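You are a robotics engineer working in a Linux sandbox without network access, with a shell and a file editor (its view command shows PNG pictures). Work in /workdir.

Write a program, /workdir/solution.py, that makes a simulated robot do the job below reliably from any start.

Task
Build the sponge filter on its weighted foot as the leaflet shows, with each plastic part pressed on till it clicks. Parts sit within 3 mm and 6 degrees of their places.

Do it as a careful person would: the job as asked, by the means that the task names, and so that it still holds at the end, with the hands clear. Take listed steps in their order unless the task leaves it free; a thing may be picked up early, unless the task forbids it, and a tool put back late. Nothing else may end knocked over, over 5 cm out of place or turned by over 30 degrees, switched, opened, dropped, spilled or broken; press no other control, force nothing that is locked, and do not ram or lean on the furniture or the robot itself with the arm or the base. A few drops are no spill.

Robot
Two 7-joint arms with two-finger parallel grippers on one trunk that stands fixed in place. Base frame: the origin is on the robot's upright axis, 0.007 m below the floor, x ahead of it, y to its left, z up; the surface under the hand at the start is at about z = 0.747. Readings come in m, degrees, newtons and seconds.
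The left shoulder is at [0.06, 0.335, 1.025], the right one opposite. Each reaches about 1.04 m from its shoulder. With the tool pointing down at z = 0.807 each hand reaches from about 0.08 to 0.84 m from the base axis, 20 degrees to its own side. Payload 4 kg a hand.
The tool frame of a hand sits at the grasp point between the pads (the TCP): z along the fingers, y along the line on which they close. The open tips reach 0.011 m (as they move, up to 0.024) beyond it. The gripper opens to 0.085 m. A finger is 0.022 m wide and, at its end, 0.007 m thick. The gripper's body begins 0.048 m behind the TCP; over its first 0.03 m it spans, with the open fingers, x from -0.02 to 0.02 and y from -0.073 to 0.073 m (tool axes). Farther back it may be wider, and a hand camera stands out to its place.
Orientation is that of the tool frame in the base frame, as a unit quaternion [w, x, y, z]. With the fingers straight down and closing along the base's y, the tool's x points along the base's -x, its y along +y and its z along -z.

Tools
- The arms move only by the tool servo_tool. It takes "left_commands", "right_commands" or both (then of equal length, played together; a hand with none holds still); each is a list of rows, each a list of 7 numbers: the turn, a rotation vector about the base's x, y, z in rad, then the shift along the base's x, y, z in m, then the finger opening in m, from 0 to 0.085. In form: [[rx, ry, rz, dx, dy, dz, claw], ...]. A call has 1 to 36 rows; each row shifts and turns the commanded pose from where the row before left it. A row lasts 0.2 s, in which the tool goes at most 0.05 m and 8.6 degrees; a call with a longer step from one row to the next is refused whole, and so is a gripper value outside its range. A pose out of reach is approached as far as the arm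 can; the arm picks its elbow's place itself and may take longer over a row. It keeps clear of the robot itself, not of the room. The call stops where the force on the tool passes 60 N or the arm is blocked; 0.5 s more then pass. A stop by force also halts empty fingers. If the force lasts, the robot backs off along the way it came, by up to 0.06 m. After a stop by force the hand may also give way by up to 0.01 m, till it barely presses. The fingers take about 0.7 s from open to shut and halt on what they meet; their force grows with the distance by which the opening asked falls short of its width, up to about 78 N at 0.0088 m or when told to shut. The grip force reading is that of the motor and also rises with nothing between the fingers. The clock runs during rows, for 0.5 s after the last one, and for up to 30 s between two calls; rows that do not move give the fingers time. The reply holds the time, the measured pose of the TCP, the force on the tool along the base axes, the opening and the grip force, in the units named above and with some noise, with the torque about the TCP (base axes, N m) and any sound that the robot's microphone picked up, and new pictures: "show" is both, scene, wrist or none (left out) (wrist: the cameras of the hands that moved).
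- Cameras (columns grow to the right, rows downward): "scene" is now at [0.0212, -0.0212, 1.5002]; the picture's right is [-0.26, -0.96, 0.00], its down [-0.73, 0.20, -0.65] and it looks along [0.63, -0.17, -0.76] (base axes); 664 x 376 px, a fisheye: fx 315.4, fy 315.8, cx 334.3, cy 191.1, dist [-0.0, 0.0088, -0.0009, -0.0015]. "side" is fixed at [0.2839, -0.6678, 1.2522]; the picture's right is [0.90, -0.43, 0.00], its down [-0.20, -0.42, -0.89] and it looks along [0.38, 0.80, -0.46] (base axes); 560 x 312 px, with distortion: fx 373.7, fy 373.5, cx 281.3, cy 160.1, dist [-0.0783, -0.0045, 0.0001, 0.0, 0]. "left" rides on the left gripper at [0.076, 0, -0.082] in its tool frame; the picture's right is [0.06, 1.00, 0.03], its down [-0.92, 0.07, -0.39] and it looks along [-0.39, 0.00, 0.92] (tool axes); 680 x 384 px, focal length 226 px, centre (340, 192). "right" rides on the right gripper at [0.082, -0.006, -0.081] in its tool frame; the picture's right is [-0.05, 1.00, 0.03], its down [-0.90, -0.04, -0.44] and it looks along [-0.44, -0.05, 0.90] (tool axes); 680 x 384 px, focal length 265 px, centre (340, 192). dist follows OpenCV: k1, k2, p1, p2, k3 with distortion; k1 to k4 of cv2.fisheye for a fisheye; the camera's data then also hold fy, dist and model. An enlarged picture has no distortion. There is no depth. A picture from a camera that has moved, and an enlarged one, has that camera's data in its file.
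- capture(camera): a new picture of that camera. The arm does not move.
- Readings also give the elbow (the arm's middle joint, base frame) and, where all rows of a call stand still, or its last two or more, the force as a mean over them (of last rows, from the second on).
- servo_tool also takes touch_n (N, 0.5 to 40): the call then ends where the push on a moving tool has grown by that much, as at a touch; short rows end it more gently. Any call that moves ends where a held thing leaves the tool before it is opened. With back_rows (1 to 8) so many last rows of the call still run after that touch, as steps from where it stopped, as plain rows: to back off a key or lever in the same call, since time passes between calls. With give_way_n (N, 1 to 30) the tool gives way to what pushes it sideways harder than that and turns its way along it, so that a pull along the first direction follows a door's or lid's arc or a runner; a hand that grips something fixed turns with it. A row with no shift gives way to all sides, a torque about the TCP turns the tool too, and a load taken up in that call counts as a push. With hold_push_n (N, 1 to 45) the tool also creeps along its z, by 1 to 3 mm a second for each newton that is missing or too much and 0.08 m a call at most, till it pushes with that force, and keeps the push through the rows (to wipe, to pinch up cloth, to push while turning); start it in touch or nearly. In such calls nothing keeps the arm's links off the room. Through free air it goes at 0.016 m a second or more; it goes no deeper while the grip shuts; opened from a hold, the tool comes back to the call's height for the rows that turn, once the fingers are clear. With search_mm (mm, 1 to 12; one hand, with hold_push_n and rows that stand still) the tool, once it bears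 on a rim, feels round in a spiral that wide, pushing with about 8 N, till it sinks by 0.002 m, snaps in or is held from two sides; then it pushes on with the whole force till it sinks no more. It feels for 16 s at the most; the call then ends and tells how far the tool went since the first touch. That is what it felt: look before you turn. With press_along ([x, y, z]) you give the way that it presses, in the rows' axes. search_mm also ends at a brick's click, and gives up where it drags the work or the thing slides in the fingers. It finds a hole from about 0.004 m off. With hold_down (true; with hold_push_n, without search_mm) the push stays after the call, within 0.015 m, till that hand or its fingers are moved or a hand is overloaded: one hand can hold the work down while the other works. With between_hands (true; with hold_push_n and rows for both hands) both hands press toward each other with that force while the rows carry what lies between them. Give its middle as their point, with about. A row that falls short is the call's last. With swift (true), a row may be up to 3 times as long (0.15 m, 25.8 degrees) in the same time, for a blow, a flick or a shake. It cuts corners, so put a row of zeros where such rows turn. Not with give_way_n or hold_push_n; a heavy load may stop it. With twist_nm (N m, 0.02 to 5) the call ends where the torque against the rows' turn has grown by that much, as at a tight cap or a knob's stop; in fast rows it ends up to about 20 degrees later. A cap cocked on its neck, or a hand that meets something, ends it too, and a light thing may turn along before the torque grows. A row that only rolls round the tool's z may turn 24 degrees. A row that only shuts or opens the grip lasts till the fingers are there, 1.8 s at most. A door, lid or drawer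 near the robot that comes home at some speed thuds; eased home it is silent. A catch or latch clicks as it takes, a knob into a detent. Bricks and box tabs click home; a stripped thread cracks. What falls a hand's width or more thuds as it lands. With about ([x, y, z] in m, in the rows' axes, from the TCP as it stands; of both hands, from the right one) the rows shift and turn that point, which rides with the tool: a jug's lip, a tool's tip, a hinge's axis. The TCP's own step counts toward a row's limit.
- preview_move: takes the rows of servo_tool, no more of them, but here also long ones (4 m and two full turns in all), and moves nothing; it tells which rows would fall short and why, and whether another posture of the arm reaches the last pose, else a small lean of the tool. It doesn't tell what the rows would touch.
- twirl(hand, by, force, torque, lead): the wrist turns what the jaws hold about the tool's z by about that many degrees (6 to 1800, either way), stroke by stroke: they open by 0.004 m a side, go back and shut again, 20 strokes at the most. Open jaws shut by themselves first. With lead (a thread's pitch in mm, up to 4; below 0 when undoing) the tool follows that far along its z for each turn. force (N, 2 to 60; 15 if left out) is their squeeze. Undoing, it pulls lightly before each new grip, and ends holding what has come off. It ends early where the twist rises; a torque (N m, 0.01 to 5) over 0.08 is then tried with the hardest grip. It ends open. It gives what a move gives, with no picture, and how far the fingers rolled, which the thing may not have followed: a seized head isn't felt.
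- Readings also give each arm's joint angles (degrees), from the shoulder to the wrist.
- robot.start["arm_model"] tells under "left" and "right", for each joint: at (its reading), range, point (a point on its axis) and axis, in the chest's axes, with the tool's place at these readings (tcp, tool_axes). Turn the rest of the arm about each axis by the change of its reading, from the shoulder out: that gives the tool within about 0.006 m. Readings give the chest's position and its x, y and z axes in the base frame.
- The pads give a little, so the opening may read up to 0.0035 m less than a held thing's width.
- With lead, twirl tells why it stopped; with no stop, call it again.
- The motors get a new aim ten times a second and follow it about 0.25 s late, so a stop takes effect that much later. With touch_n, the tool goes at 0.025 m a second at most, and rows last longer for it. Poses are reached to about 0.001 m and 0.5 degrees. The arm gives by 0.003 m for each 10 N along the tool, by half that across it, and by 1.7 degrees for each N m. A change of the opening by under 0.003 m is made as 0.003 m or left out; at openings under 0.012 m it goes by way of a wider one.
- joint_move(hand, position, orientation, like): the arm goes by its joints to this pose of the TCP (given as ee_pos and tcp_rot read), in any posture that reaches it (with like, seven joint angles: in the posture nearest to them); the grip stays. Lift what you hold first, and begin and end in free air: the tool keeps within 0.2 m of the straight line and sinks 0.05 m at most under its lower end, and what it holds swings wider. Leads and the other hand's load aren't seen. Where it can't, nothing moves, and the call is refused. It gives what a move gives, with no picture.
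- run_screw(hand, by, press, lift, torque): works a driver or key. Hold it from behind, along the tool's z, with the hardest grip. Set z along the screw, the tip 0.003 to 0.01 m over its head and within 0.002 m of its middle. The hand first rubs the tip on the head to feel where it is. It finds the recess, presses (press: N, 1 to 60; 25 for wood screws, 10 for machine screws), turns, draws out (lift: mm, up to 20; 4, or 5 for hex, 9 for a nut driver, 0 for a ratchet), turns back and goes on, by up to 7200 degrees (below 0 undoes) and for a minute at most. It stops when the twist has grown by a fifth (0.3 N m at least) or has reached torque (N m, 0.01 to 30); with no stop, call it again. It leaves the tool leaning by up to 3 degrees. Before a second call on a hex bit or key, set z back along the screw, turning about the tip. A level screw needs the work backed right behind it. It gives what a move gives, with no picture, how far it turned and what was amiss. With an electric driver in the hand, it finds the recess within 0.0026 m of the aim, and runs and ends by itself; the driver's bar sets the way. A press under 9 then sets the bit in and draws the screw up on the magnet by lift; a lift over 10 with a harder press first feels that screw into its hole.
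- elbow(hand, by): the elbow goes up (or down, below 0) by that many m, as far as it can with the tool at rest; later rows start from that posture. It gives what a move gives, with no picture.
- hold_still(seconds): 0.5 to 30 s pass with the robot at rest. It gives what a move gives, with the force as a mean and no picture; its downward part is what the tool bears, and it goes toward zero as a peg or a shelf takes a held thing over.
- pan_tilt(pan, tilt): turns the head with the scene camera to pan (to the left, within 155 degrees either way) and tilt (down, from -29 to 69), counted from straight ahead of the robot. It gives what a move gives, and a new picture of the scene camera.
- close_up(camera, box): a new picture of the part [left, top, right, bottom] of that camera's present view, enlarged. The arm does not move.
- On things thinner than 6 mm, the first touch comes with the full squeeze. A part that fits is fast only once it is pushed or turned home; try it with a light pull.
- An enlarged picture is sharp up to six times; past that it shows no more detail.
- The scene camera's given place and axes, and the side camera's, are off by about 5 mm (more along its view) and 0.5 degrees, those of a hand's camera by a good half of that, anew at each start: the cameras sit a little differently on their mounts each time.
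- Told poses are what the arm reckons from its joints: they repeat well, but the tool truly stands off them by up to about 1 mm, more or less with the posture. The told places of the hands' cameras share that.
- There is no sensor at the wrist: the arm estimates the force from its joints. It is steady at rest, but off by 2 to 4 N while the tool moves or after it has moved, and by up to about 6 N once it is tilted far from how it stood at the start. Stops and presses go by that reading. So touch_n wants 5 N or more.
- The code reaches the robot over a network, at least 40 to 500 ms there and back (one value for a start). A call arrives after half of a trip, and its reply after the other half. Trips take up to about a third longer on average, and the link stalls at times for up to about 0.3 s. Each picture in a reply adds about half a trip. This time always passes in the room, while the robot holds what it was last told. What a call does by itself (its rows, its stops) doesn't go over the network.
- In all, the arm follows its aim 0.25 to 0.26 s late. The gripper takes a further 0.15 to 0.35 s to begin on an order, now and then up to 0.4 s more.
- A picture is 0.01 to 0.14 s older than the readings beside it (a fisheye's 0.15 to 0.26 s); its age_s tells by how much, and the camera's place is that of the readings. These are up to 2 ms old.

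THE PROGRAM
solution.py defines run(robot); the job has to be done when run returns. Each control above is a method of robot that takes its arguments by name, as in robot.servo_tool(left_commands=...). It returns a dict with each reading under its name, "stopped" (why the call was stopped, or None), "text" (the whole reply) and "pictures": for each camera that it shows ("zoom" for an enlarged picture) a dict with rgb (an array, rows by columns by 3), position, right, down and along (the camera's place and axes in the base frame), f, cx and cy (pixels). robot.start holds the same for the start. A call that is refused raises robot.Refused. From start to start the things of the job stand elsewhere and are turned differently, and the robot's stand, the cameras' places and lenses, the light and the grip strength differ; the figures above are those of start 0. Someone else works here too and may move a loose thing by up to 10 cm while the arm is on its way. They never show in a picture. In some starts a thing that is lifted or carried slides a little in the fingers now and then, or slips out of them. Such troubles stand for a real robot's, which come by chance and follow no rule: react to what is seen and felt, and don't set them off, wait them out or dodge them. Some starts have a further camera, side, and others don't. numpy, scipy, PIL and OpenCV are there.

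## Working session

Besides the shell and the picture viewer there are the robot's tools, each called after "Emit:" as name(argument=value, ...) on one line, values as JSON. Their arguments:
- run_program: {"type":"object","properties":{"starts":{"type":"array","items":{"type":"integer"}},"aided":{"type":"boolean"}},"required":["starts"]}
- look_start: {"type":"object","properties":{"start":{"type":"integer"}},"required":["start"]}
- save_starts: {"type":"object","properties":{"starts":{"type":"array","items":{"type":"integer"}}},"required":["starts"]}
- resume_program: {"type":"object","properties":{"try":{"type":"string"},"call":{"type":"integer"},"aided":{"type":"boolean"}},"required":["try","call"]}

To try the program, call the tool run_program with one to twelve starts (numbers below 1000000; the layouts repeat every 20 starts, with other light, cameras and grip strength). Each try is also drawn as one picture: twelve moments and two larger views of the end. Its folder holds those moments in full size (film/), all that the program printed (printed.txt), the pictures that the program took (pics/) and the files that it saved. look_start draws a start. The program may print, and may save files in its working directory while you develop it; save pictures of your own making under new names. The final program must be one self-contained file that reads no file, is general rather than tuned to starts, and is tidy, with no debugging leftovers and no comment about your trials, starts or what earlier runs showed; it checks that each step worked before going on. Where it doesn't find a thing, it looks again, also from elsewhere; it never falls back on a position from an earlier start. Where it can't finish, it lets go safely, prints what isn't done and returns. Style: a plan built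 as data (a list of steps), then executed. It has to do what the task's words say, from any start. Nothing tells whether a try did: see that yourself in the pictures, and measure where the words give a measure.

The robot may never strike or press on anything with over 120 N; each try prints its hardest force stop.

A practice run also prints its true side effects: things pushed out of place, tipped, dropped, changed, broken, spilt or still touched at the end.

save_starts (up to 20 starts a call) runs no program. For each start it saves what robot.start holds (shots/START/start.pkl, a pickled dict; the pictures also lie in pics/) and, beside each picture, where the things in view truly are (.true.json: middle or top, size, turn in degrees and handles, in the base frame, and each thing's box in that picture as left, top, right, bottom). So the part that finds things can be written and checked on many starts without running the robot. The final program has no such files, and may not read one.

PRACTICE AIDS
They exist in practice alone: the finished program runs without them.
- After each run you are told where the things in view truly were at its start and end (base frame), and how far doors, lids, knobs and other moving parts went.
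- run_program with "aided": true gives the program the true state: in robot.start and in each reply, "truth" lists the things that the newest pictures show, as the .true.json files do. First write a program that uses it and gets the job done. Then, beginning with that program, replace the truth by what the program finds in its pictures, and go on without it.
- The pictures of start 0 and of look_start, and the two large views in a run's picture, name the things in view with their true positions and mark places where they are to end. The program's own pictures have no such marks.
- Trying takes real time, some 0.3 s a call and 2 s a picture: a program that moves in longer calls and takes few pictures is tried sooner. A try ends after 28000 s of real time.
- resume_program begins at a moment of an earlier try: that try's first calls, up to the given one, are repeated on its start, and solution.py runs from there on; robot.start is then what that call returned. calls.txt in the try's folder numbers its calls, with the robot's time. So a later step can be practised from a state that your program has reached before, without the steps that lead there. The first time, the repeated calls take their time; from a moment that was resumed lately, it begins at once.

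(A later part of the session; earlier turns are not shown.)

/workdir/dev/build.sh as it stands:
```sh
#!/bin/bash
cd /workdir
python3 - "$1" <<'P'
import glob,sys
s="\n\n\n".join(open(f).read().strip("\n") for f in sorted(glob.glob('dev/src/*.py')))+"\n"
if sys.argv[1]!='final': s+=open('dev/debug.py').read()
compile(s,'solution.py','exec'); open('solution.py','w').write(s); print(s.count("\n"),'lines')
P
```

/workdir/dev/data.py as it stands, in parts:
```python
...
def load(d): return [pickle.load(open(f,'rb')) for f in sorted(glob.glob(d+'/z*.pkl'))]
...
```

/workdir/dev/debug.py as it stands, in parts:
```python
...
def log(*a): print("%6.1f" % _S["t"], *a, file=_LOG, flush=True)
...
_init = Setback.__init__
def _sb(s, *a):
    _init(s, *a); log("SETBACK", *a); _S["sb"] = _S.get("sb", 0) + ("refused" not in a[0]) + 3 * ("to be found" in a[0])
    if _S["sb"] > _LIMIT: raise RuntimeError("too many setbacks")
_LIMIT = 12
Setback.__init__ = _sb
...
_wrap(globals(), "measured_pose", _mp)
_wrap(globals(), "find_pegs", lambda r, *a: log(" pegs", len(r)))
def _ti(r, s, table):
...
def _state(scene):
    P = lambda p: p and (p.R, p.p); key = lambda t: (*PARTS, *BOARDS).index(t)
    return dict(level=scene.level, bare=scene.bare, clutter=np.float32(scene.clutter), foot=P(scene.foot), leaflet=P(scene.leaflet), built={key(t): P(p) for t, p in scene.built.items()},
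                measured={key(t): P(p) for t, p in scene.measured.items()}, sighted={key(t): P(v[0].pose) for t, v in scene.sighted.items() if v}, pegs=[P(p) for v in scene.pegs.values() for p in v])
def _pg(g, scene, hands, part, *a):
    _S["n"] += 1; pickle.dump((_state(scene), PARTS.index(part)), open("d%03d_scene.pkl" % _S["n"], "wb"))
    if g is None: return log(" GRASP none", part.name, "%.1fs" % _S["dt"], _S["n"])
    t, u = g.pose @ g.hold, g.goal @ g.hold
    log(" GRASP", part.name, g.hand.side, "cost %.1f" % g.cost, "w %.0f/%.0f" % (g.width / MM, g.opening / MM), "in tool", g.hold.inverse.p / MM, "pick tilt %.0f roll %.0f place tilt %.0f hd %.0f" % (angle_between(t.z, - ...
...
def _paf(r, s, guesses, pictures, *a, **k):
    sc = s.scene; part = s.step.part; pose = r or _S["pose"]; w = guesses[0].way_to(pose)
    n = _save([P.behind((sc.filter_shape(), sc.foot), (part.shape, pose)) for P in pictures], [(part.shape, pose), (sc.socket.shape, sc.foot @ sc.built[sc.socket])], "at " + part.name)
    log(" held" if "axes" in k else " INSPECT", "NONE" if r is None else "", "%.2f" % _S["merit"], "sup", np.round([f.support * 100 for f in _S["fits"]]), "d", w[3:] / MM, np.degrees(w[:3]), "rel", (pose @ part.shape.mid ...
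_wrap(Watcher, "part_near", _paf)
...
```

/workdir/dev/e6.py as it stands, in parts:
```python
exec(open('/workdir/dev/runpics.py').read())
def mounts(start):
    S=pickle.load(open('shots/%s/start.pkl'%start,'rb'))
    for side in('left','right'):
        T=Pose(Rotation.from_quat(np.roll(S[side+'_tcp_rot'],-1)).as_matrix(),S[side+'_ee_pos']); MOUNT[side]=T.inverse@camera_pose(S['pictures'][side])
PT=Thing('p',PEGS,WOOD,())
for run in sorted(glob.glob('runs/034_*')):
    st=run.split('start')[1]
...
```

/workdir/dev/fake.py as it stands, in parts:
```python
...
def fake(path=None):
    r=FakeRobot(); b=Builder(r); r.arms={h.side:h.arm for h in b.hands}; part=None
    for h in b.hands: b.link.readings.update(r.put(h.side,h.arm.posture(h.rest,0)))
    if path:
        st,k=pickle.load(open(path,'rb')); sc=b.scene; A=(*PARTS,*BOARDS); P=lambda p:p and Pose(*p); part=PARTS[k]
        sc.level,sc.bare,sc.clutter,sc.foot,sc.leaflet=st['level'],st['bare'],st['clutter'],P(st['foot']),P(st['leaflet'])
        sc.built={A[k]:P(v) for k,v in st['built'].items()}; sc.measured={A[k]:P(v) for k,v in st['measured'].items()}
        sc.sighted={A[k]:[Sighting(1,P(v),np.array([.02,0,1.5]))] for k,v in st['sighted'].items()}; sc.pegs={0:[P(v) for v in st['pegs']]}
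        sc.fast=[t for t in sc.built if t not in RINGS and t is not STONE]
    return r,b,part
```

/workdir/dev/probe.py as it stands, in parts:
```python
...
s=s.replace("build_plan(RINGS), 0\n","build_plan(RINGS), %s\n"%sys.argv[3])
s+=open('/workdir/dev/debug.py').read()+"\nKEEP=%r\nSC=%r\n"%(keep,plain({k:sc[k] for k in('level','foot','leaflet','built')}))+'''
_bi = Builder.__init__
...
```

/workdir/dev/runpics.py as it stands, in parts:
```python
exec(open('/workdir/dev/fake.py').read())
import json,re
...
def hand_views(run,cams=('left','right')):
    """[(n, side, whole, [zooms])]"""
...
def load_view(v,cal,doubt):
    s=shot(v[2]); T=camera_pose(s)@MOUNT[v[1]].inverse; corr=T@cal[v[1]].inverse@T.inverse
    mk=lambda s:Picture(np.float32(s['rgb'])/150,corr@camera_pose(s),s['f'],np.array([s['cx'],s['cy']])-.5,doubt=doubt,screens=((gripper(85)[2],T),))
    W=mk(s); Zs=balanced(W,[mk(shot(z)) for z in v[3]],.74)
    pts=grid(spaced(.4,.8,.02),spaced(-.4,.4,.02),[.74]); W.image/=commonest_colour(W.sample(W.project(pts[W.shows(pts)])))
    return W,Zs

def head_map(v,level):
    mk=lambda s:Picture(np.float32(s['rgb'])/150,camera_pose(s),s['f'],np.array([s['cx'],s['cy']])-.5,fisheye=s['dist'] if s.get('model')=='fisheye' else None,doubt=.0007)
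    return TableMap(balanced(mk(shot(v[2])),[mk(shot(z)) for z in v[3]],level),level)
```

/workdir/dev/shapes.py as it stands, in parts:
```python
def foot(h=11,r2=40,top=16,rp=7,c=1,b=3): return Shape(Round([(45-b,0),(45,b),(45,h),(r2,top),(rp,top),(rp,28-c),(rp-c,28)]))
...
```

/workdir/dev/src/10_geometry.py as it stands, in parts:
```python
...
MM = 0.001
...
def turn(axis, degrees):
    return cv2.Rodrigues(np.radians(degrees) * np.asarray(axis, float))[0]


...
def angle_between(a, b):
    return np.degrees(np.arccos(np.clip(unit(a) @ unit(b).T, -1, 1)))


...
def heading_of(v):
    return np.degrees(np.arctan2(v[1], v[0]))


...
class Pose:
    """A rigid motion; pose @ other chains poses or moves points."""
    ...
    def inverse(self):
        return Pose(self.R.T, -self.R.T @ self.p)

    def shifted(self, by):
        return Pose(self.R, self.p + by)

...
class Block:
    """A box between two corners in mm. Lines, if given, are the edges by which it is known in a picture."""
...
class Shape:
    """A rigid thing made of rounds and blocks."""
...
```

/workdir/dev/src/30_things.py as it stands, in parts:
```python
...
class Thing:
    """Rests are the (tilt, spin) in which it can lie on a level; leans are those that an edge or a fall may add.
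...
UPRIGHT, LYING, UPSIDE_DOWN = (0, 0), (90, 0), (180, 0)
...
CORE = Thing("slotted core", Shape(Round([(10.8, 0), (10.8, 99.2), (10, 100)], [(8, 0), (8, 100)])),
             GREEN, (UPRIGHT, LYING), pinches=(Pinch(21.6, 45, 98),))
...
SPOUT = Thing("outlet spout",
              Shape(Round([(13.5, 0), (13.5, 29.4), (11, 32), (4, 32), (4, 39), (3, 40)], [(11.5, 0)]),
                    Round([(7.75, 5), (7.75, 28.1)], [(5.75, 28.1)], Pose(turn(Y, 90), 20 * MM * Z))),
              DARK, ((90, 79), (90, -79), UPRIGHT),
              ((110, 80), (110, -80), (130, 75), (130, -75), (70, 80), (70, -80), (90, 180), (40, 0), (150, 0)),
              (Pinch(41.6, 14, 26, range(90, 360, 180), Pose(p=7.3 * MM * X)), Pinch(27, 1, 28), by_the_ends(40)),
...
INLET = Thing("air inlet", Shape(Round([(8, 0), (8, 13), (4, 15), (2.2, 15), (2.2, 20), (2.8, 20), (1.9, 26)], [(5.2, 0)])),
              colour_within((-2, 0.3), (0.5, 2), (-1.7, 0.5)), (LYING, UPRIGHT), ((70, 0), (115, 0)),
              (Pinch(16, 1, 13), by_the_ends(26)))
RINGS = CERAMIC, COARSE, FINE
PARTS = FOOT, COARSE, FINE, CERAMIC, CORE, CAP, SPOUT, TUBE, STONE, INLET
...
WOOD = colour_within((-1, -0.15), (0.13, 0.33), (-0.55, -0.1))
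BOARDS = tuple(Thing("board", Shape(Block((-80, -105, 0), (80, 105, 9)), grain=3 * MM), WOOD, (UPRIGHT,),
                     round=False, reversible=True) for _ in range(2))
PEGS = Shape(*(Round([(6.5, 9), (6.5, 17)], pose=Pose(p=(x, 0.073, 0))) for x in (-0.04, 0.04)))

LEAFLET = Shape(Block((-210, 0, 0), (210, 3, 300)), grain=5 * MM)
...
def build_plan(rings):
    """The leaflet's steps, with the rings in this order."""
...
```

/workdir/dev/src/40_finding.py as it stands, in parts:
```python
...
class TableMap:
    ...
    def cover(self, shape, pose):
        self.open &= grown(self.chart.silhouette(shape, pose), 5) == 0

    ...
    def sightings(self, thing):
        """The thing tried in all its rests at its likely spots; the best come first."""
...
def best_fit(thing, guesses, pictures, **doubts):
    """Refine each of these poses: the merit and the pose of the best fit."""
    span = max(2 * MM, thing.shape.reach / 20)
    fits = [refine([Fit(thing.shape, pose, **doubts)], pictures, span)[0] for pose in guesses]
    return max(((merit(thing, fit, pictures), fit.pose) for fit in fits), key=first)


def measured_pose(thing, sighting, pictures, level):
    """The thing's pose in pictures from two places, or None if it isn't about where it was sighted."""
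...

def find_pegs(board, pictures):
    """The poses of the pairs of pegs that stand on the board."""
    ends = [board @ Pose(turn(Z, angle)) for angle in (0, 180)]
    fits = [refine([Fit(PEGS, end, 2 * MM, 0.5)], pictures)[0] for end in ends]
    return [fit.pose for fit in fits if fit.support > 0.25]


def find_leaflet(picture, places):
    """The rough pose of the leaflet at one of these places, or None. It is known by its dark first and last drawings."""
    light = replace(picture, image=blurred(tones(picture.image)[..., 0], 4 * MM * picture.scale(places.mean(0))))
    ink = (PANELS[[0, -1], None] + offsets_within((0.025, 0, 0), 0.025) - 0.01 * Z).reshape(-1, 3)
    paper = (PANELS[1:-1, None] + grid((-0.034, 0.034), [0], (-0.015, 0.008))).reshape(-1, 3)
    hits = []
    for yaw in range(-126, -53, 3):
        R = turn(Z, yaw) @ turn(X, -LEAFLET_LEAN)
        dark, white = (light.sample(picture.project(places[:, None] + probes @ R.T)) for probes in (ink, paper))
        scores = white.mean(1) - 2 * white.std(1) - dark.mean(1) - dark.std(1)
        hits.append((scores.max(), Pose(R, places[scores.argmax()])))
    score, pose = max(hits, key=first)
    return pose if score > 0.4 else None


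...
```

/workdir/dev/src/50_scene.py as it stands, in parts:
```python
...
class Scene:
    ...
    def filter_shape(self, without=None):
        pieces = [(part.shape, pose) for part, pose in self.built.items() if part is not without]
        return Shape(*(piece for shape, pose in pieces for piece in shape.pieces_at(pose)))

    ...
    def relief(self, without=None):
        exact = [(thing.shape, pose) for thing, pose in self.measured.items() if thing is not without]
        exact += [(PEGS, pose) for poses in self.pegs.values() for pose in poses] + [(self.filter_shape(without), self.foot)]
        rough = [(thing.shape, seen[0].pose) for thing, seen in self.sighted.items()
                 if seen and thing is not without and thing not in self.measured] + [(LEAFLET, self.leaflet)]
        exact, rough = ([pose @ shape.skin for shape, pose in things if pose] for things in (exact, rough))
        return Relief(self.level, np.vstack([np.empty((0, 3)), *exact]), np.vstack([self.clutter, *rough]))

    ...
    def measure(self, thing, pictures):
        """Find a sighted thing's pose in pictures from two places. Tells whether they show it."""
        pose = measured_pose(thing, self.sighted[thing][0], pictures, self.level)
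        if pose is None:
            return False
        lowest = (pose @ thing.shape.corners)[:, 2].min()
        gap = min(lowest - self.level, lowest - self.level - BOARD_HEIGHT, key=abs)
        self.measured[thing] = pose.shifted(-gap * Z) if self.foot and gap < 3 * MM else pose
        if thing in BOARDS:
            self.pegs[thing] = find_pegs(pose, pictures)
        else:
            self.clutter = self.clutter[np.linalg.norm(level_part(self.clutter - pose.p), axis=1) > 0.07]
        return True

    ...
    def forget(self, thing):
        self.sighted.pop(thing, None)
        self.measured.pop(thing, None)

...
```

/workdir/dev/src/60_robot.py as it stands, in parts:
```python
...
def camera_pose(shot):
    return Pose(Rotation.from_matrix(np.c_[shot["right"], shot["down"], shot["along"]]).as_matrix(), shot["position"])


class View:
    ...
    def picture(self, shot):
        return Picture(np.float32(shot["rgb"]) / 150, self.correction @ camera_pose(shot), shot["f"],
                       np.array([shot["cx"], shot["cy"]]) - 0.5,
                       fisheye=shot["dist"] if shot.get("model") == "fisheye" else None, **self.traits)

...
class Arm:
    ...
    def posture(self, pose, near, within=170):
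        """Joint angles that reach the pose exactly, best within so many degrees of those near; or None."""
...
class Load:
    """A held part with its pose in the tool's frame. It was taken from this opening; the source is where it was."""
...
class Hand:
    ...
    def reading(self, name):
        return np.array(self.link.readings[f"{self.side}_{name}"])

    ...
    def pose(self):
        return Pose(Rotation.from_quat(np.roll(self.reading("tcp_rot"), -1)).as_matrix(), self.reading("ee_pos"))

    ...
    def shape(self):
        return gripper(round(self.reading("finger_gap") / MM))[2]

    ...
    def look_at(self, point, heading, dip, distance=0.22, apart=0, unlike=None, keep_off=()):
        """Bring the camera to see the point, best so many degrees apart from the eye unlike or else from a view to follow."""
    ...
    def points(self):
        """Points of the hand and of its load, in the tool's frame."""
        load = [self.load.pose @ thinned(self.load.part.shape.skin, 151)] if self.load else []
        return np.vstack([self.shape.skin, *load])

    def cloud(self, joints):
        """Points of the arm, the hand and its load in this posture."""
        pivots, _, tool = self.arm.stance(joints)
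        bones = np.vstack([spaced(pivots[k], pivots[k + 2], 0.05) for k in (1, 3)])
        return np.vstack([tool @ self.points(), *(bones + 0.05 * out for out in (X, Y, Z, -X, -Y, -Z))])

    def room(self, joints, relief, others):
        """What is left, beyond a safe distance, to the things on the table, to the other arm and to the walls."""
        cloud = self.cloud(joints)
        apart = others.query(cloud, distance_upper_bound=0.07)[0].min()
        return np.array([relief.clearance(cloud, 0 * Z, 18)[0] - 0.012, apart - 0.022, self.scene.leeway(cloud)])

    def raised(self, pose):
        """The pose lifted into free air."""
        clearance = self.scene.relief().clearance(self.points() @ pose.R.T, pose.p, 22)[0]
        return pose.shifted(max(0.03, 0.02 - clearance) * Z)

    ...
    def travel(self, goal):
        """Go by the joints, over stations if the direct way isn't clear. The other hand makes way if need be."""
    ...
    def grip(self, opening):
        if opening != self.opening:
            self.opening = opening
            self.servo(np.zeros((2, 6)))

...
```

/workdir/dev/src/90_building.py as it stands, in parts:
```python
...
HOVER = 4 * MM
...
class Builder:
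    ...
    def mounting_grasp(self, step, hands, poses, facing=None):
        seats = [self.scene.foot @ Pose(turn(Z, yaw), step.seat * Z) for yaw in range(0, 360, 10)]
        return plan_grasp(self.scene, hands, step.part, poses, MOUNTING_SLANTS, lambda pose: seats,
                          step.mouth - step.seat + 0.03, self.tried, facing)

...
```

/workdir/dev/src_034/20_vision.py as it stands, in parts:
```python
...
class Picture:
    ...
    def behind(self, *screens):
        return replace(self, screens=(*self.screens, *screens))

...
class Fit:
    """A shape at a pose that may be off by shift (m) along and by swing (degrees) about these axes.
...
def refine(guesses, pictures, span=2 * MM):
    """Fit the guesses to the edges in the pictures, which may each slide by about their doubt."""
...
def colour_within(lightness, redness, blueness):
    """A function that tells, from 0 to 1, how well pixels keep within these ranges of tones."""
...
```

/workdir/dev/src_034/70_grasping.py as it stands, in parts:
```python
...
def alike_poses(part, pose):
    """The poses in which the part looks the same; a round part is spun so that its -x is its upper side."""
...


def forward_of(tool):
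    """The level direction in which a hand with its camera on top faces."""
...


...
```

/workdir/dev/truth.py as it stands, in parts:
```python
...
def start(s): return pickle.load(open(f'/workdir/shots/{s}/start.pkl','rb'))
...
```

```bash
cd /workdir && python3 - <<'E'
import sys; sys.path.insert(0,'/workdir/dev'); from ed import *
cut(40,"def find_pegs(","def find_leaflet(",'''def find_pegs(board, pictures):
    """The pose of the pair of pegs at one end of the board, or None if it has none."""
    fits = [refine([Fit(PEGS, board @ Pose(turn(Z, angle)), 2 * MM, 0.5)], pictures)[0] for angle in (0, 180)]
    best = max(fits, key=attrgetter("support"))
    return best.pose if best.support > 0.28 else None


''')
sub(50,"exact += [(PEGS, pose) for poses in self.pegs.values() for pose in poses] + [(self.filter_shape(without), self.foot)]","exact += [(PEGS, pose) for pose in self.pegs.values()] + [(self.filter_shape(without), self.foot)]")
sub(50,"            self.pegs[thing] = find_pegs(pose, pictures)\n","""            parts = [(part.shape, self.measured[part]) for part in PARTS if part in self.measured]
            self.pegs[thing] = find_pegs(pose, [picture.behind(*parts) for picture in pictures])
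""")
cut(30,"WOOD = ","PEGS = ",'''BOARDS = tuple(Thing("board", Shape(Block((-80, -105, 0), (80, 105, 9)), grain=3 * MM),
                     colour_within((-1, -0.15), (0.13, 0.33), (-0.55, -0.1)), (UPRIGHT,), round=False, reversible=True)
               for _ in range(2))
''')
sub('dev/debug.py',"pegs=[P(p) for v in scene.pegs.values() for p in v]","pegs=[P(p) for p in scene.pegs.values() if p]")
sub('dev/debug.py','log(" pegs", len(r))','log(" pegs", r and r.y)')
sub('dev/debug.py','PARTS.index(part)), open','(*PARTS, *BOARDS).index(part)), open')
sub('dev/debug.py','_LIMIT = 12','_LIMIT = 25')
sub('dev/debug.py','_init(s, *a); log("SETBACK", *a);','_init(s, *a); log("   jm refused" if "refused" in a[0] else "SETBACK " + a[0]);')
sub('dev/debug.py','"views", *(','"gap %.1f" % (s.hand.other.reading("finger_gap") / MM), *(')
sub('dev/fake.py',"sc.pegs={0:[P(v) for v in st['pegs']]}","sc.pegs=dict(enumerate(P(v) for v in st['pegs']))")
s=open('dev/runpics.py').read()+'''
def mounts(start):
    S=pickle.load(open('/workdir/shots/%s/start.pkl'%start,'rb'))
    for side in('left','right'):
        T=Pose(Rotation.from_quat(np.roll(S[side+'_tcp_rot'],-1)).as_matrix(),S[side+'_ee_pos']); MOUNT[side]=T.inverse@camera_pose(S['pictures'][side])
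'''
open('dev/runpics.py','w').write(s)
E
cat > dev/e7.py <<'E'
exec(open('/workdir/dev/runpics.py').read())
run='runs/034_start25'; mounts(25); V,cal=hand_views(run)
r,b,part=fake(run+'/d070_scene.pkl'); sc=b.scene; m=sc.measured[part]@part.shape.middle
J=[json.load(open(v[2]+'.json')) for v in V]
ks=[k for k in range(len(V)-1) if all(angle_between(J[j]['along'],m-J[j]['position'])<8 and len(V[j][3])==1 and np.linalg.norm(m-J[j]['position'])>.19 for j in(k,k+1))]
print(ks,sc.measured[part].x)
for k in ks[-3:]:
    Ps=[load_view(V[j],cal,.0015)[1][0] for j in(k,k+1)]
    t=time.time(); p=measured_pose(SPOUT,sc.sighted[SPOUT][0],Ps,sc.level); print(k,p and (p.x,best_fit(SPOUT,[p],Ps)[0]),time.time()-t)
for run in sorted(glob.glob('runs/034_*')+glob.glob('runs/028_*')):
    V,_=hand_views(run,('scene',)); r,b,part=fake(sorted(glob.glob(run+'/d*scene.pkl'))[0]); sc=b.scene
    T=head_map([v for v in V if len(v[3])==3][0],sc.level); T.cover(LEAFLET,sc.leaflet)
    print(run[-2:],['%.2f'%s.score for s in T.sightings(INLET)][:2],end=' ')
E
OMP_NUM_THREADS=1 python3 dev/e7.py
cat > dev/e4.py <<'E'
exec(open('/workdir/dev/fake.py').read())
for run in('034_start39','034_start36','034_start22','028_start20','028_start30'):
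    r,b,part=fake(sorted(glob.glob('runs/%s/d*_scene.pkl'%run))[0]); L,R=b.hands; sc=b.scene
    step=build_plan(RINGS)[0]
    g=b.mounting_grasp(step,b.hands,alike_poses(CORE,sc.measured[CORE])); sc.forget(CORE); R=g.hand; L=R.other
    R.load=Load(CORE,g.hold.inverse,g.width,g.opening,g.pose); b.link.readings[R.side+'_finger_gap']=.0216
    tool=Pose(g.goal.R,sc.foot.p+(step.mouth+HOVER)*Z)@g.hold; R.travel(R.raised(tool))
    way=[tool.shifted(h*Z)@R.points() for h in(step.seat-step.mouth,0,.05)]
    point=sc.foot.p+step.mouth*Z; eye=None; out=[]
    for k in range(4):
        t=time.time(); n=len(r.log); L.look_at(point,heading_of(forward_of(tool))-115*L.outward,25,.24,37,eye,way); eye=(L.pose@L.mount).p
        out.append('%.0f/%.0f (%d legs %.1fs)'%(heading_of(point-eye),90-angle_between(eye-point,Z),len(r.log)-n,time.time()-t))
    print(run,*out)
r,b,part=fake('runs/034_start37/d060_scene.pkl'); step=build_plan(RINGS)[6]; sc=b.scene
g=b.mounting_grasp(step,b.hands,alike_poses(part,sc.measured[part])); h=g.hand; h.grip(g.opening); goal=h.raised(g.tool)
j=h.arm.posture(goal,h.joints); print(g.cost,goal.p/MM,g.tool.p/MM,j,h.room(j,sc.relief(),KDTree(h.other.cloud(h.other.joints)))/MM if j is not None else'')
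h.travel(goal); print(*r.log,sep='\n')
E
OMP_NUM_THREADS=1 python3 dev/e4.py
```

```text
[87, 90, 94] [ 0.5 -0.9 -0.1]
87 (array([-0.5,  0.8, -0.2]), np.float64(0.6648729626807165)) 5.223106861114502
90 (array([-0.5,  0.8, -0.2]), np.float64(0.6615764036112969)) 5.200195789337158
94 (array([-0.5,  0.8, -0.2]), np.float64(0.6622801153701688)) 5.186100959777832
20 ['1.00', '0.57'] 21 ['0.91', '0.57'] 23 ['0.89', '0.53'] 24 ['1.03', '0.58'] 26 ['0.86', '0.49'] 27 ['0.96', '0.59'] 28 ['1.09', '0.49'] 30 ['0.87', '0.61'] 31 ['0.88', '0.55'] 33 ['0.92', '0.59'] 22 ['0.89', '0.54'] 25 ['0.91', '0.53'] 29 ['0.97', '0.55'] 32 ['0.73', '0.56'] 34 ['0.93', '0.57'] 35 ['0.91', '0.57'] 36 ['0.97', '0.62'] 37 ['0.92', '0.54'] 38 ['0.92', '0.51'] 39 ['1.02', '0.50'] 40 ['0.86', '0.55'] 50 ['0.92', '0.58'] 034_start39 -95/33 (1 legs 0.1s) -55/23 (4 legs 1.7s) -95/33 (2 legs 0.3s) -55/23 (2 legs 0.3s)
034_start36 -90/33 (1 legs 0.1s) -50/23 (4 legs 1.5s) -90/33 (2 legs 0.4s) -50/23 (2 legs 0.3s)
034_start22 -90/33 (1 legs 0.1s) -50/23 (5 legs 2.3s) -90/33 (2 legs 0.3s) -50/23 (2 legs 0.3s)
028_start20 -85/33 (1 legs 0.2s) -35/33 (4 legs 1.1s) -85/33 (2 legs 0.3s) -35/33 (2 legs 0.3s)
028_start30 43/36 (3 legs 0.3s) 93/36 (2 legs 0.3s) 43/36 (2 legs 0.3s) 93/36 (2 legs 0.3s)
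13.323639106142503 [ 757.5 -275.   864.1] [ 757.5 -275.   767.3] [ -5.9  71.6   0.   20.7 -24.   92.6 -78.7] [ 28.8   inf 114.8]
('right', array([ 757., -275.,  864.]), array([ -6.,  72.,   0.,  21., -24.,  93., -79.]))
```

```bash
cd /workdir && dev/build.sh && python3 -c "import ast;ast.parse(open('solution.py').read())" && rm -rf runs/02[4-7]_* runs/03[0-3]_*
```

```text
2187 lines
```

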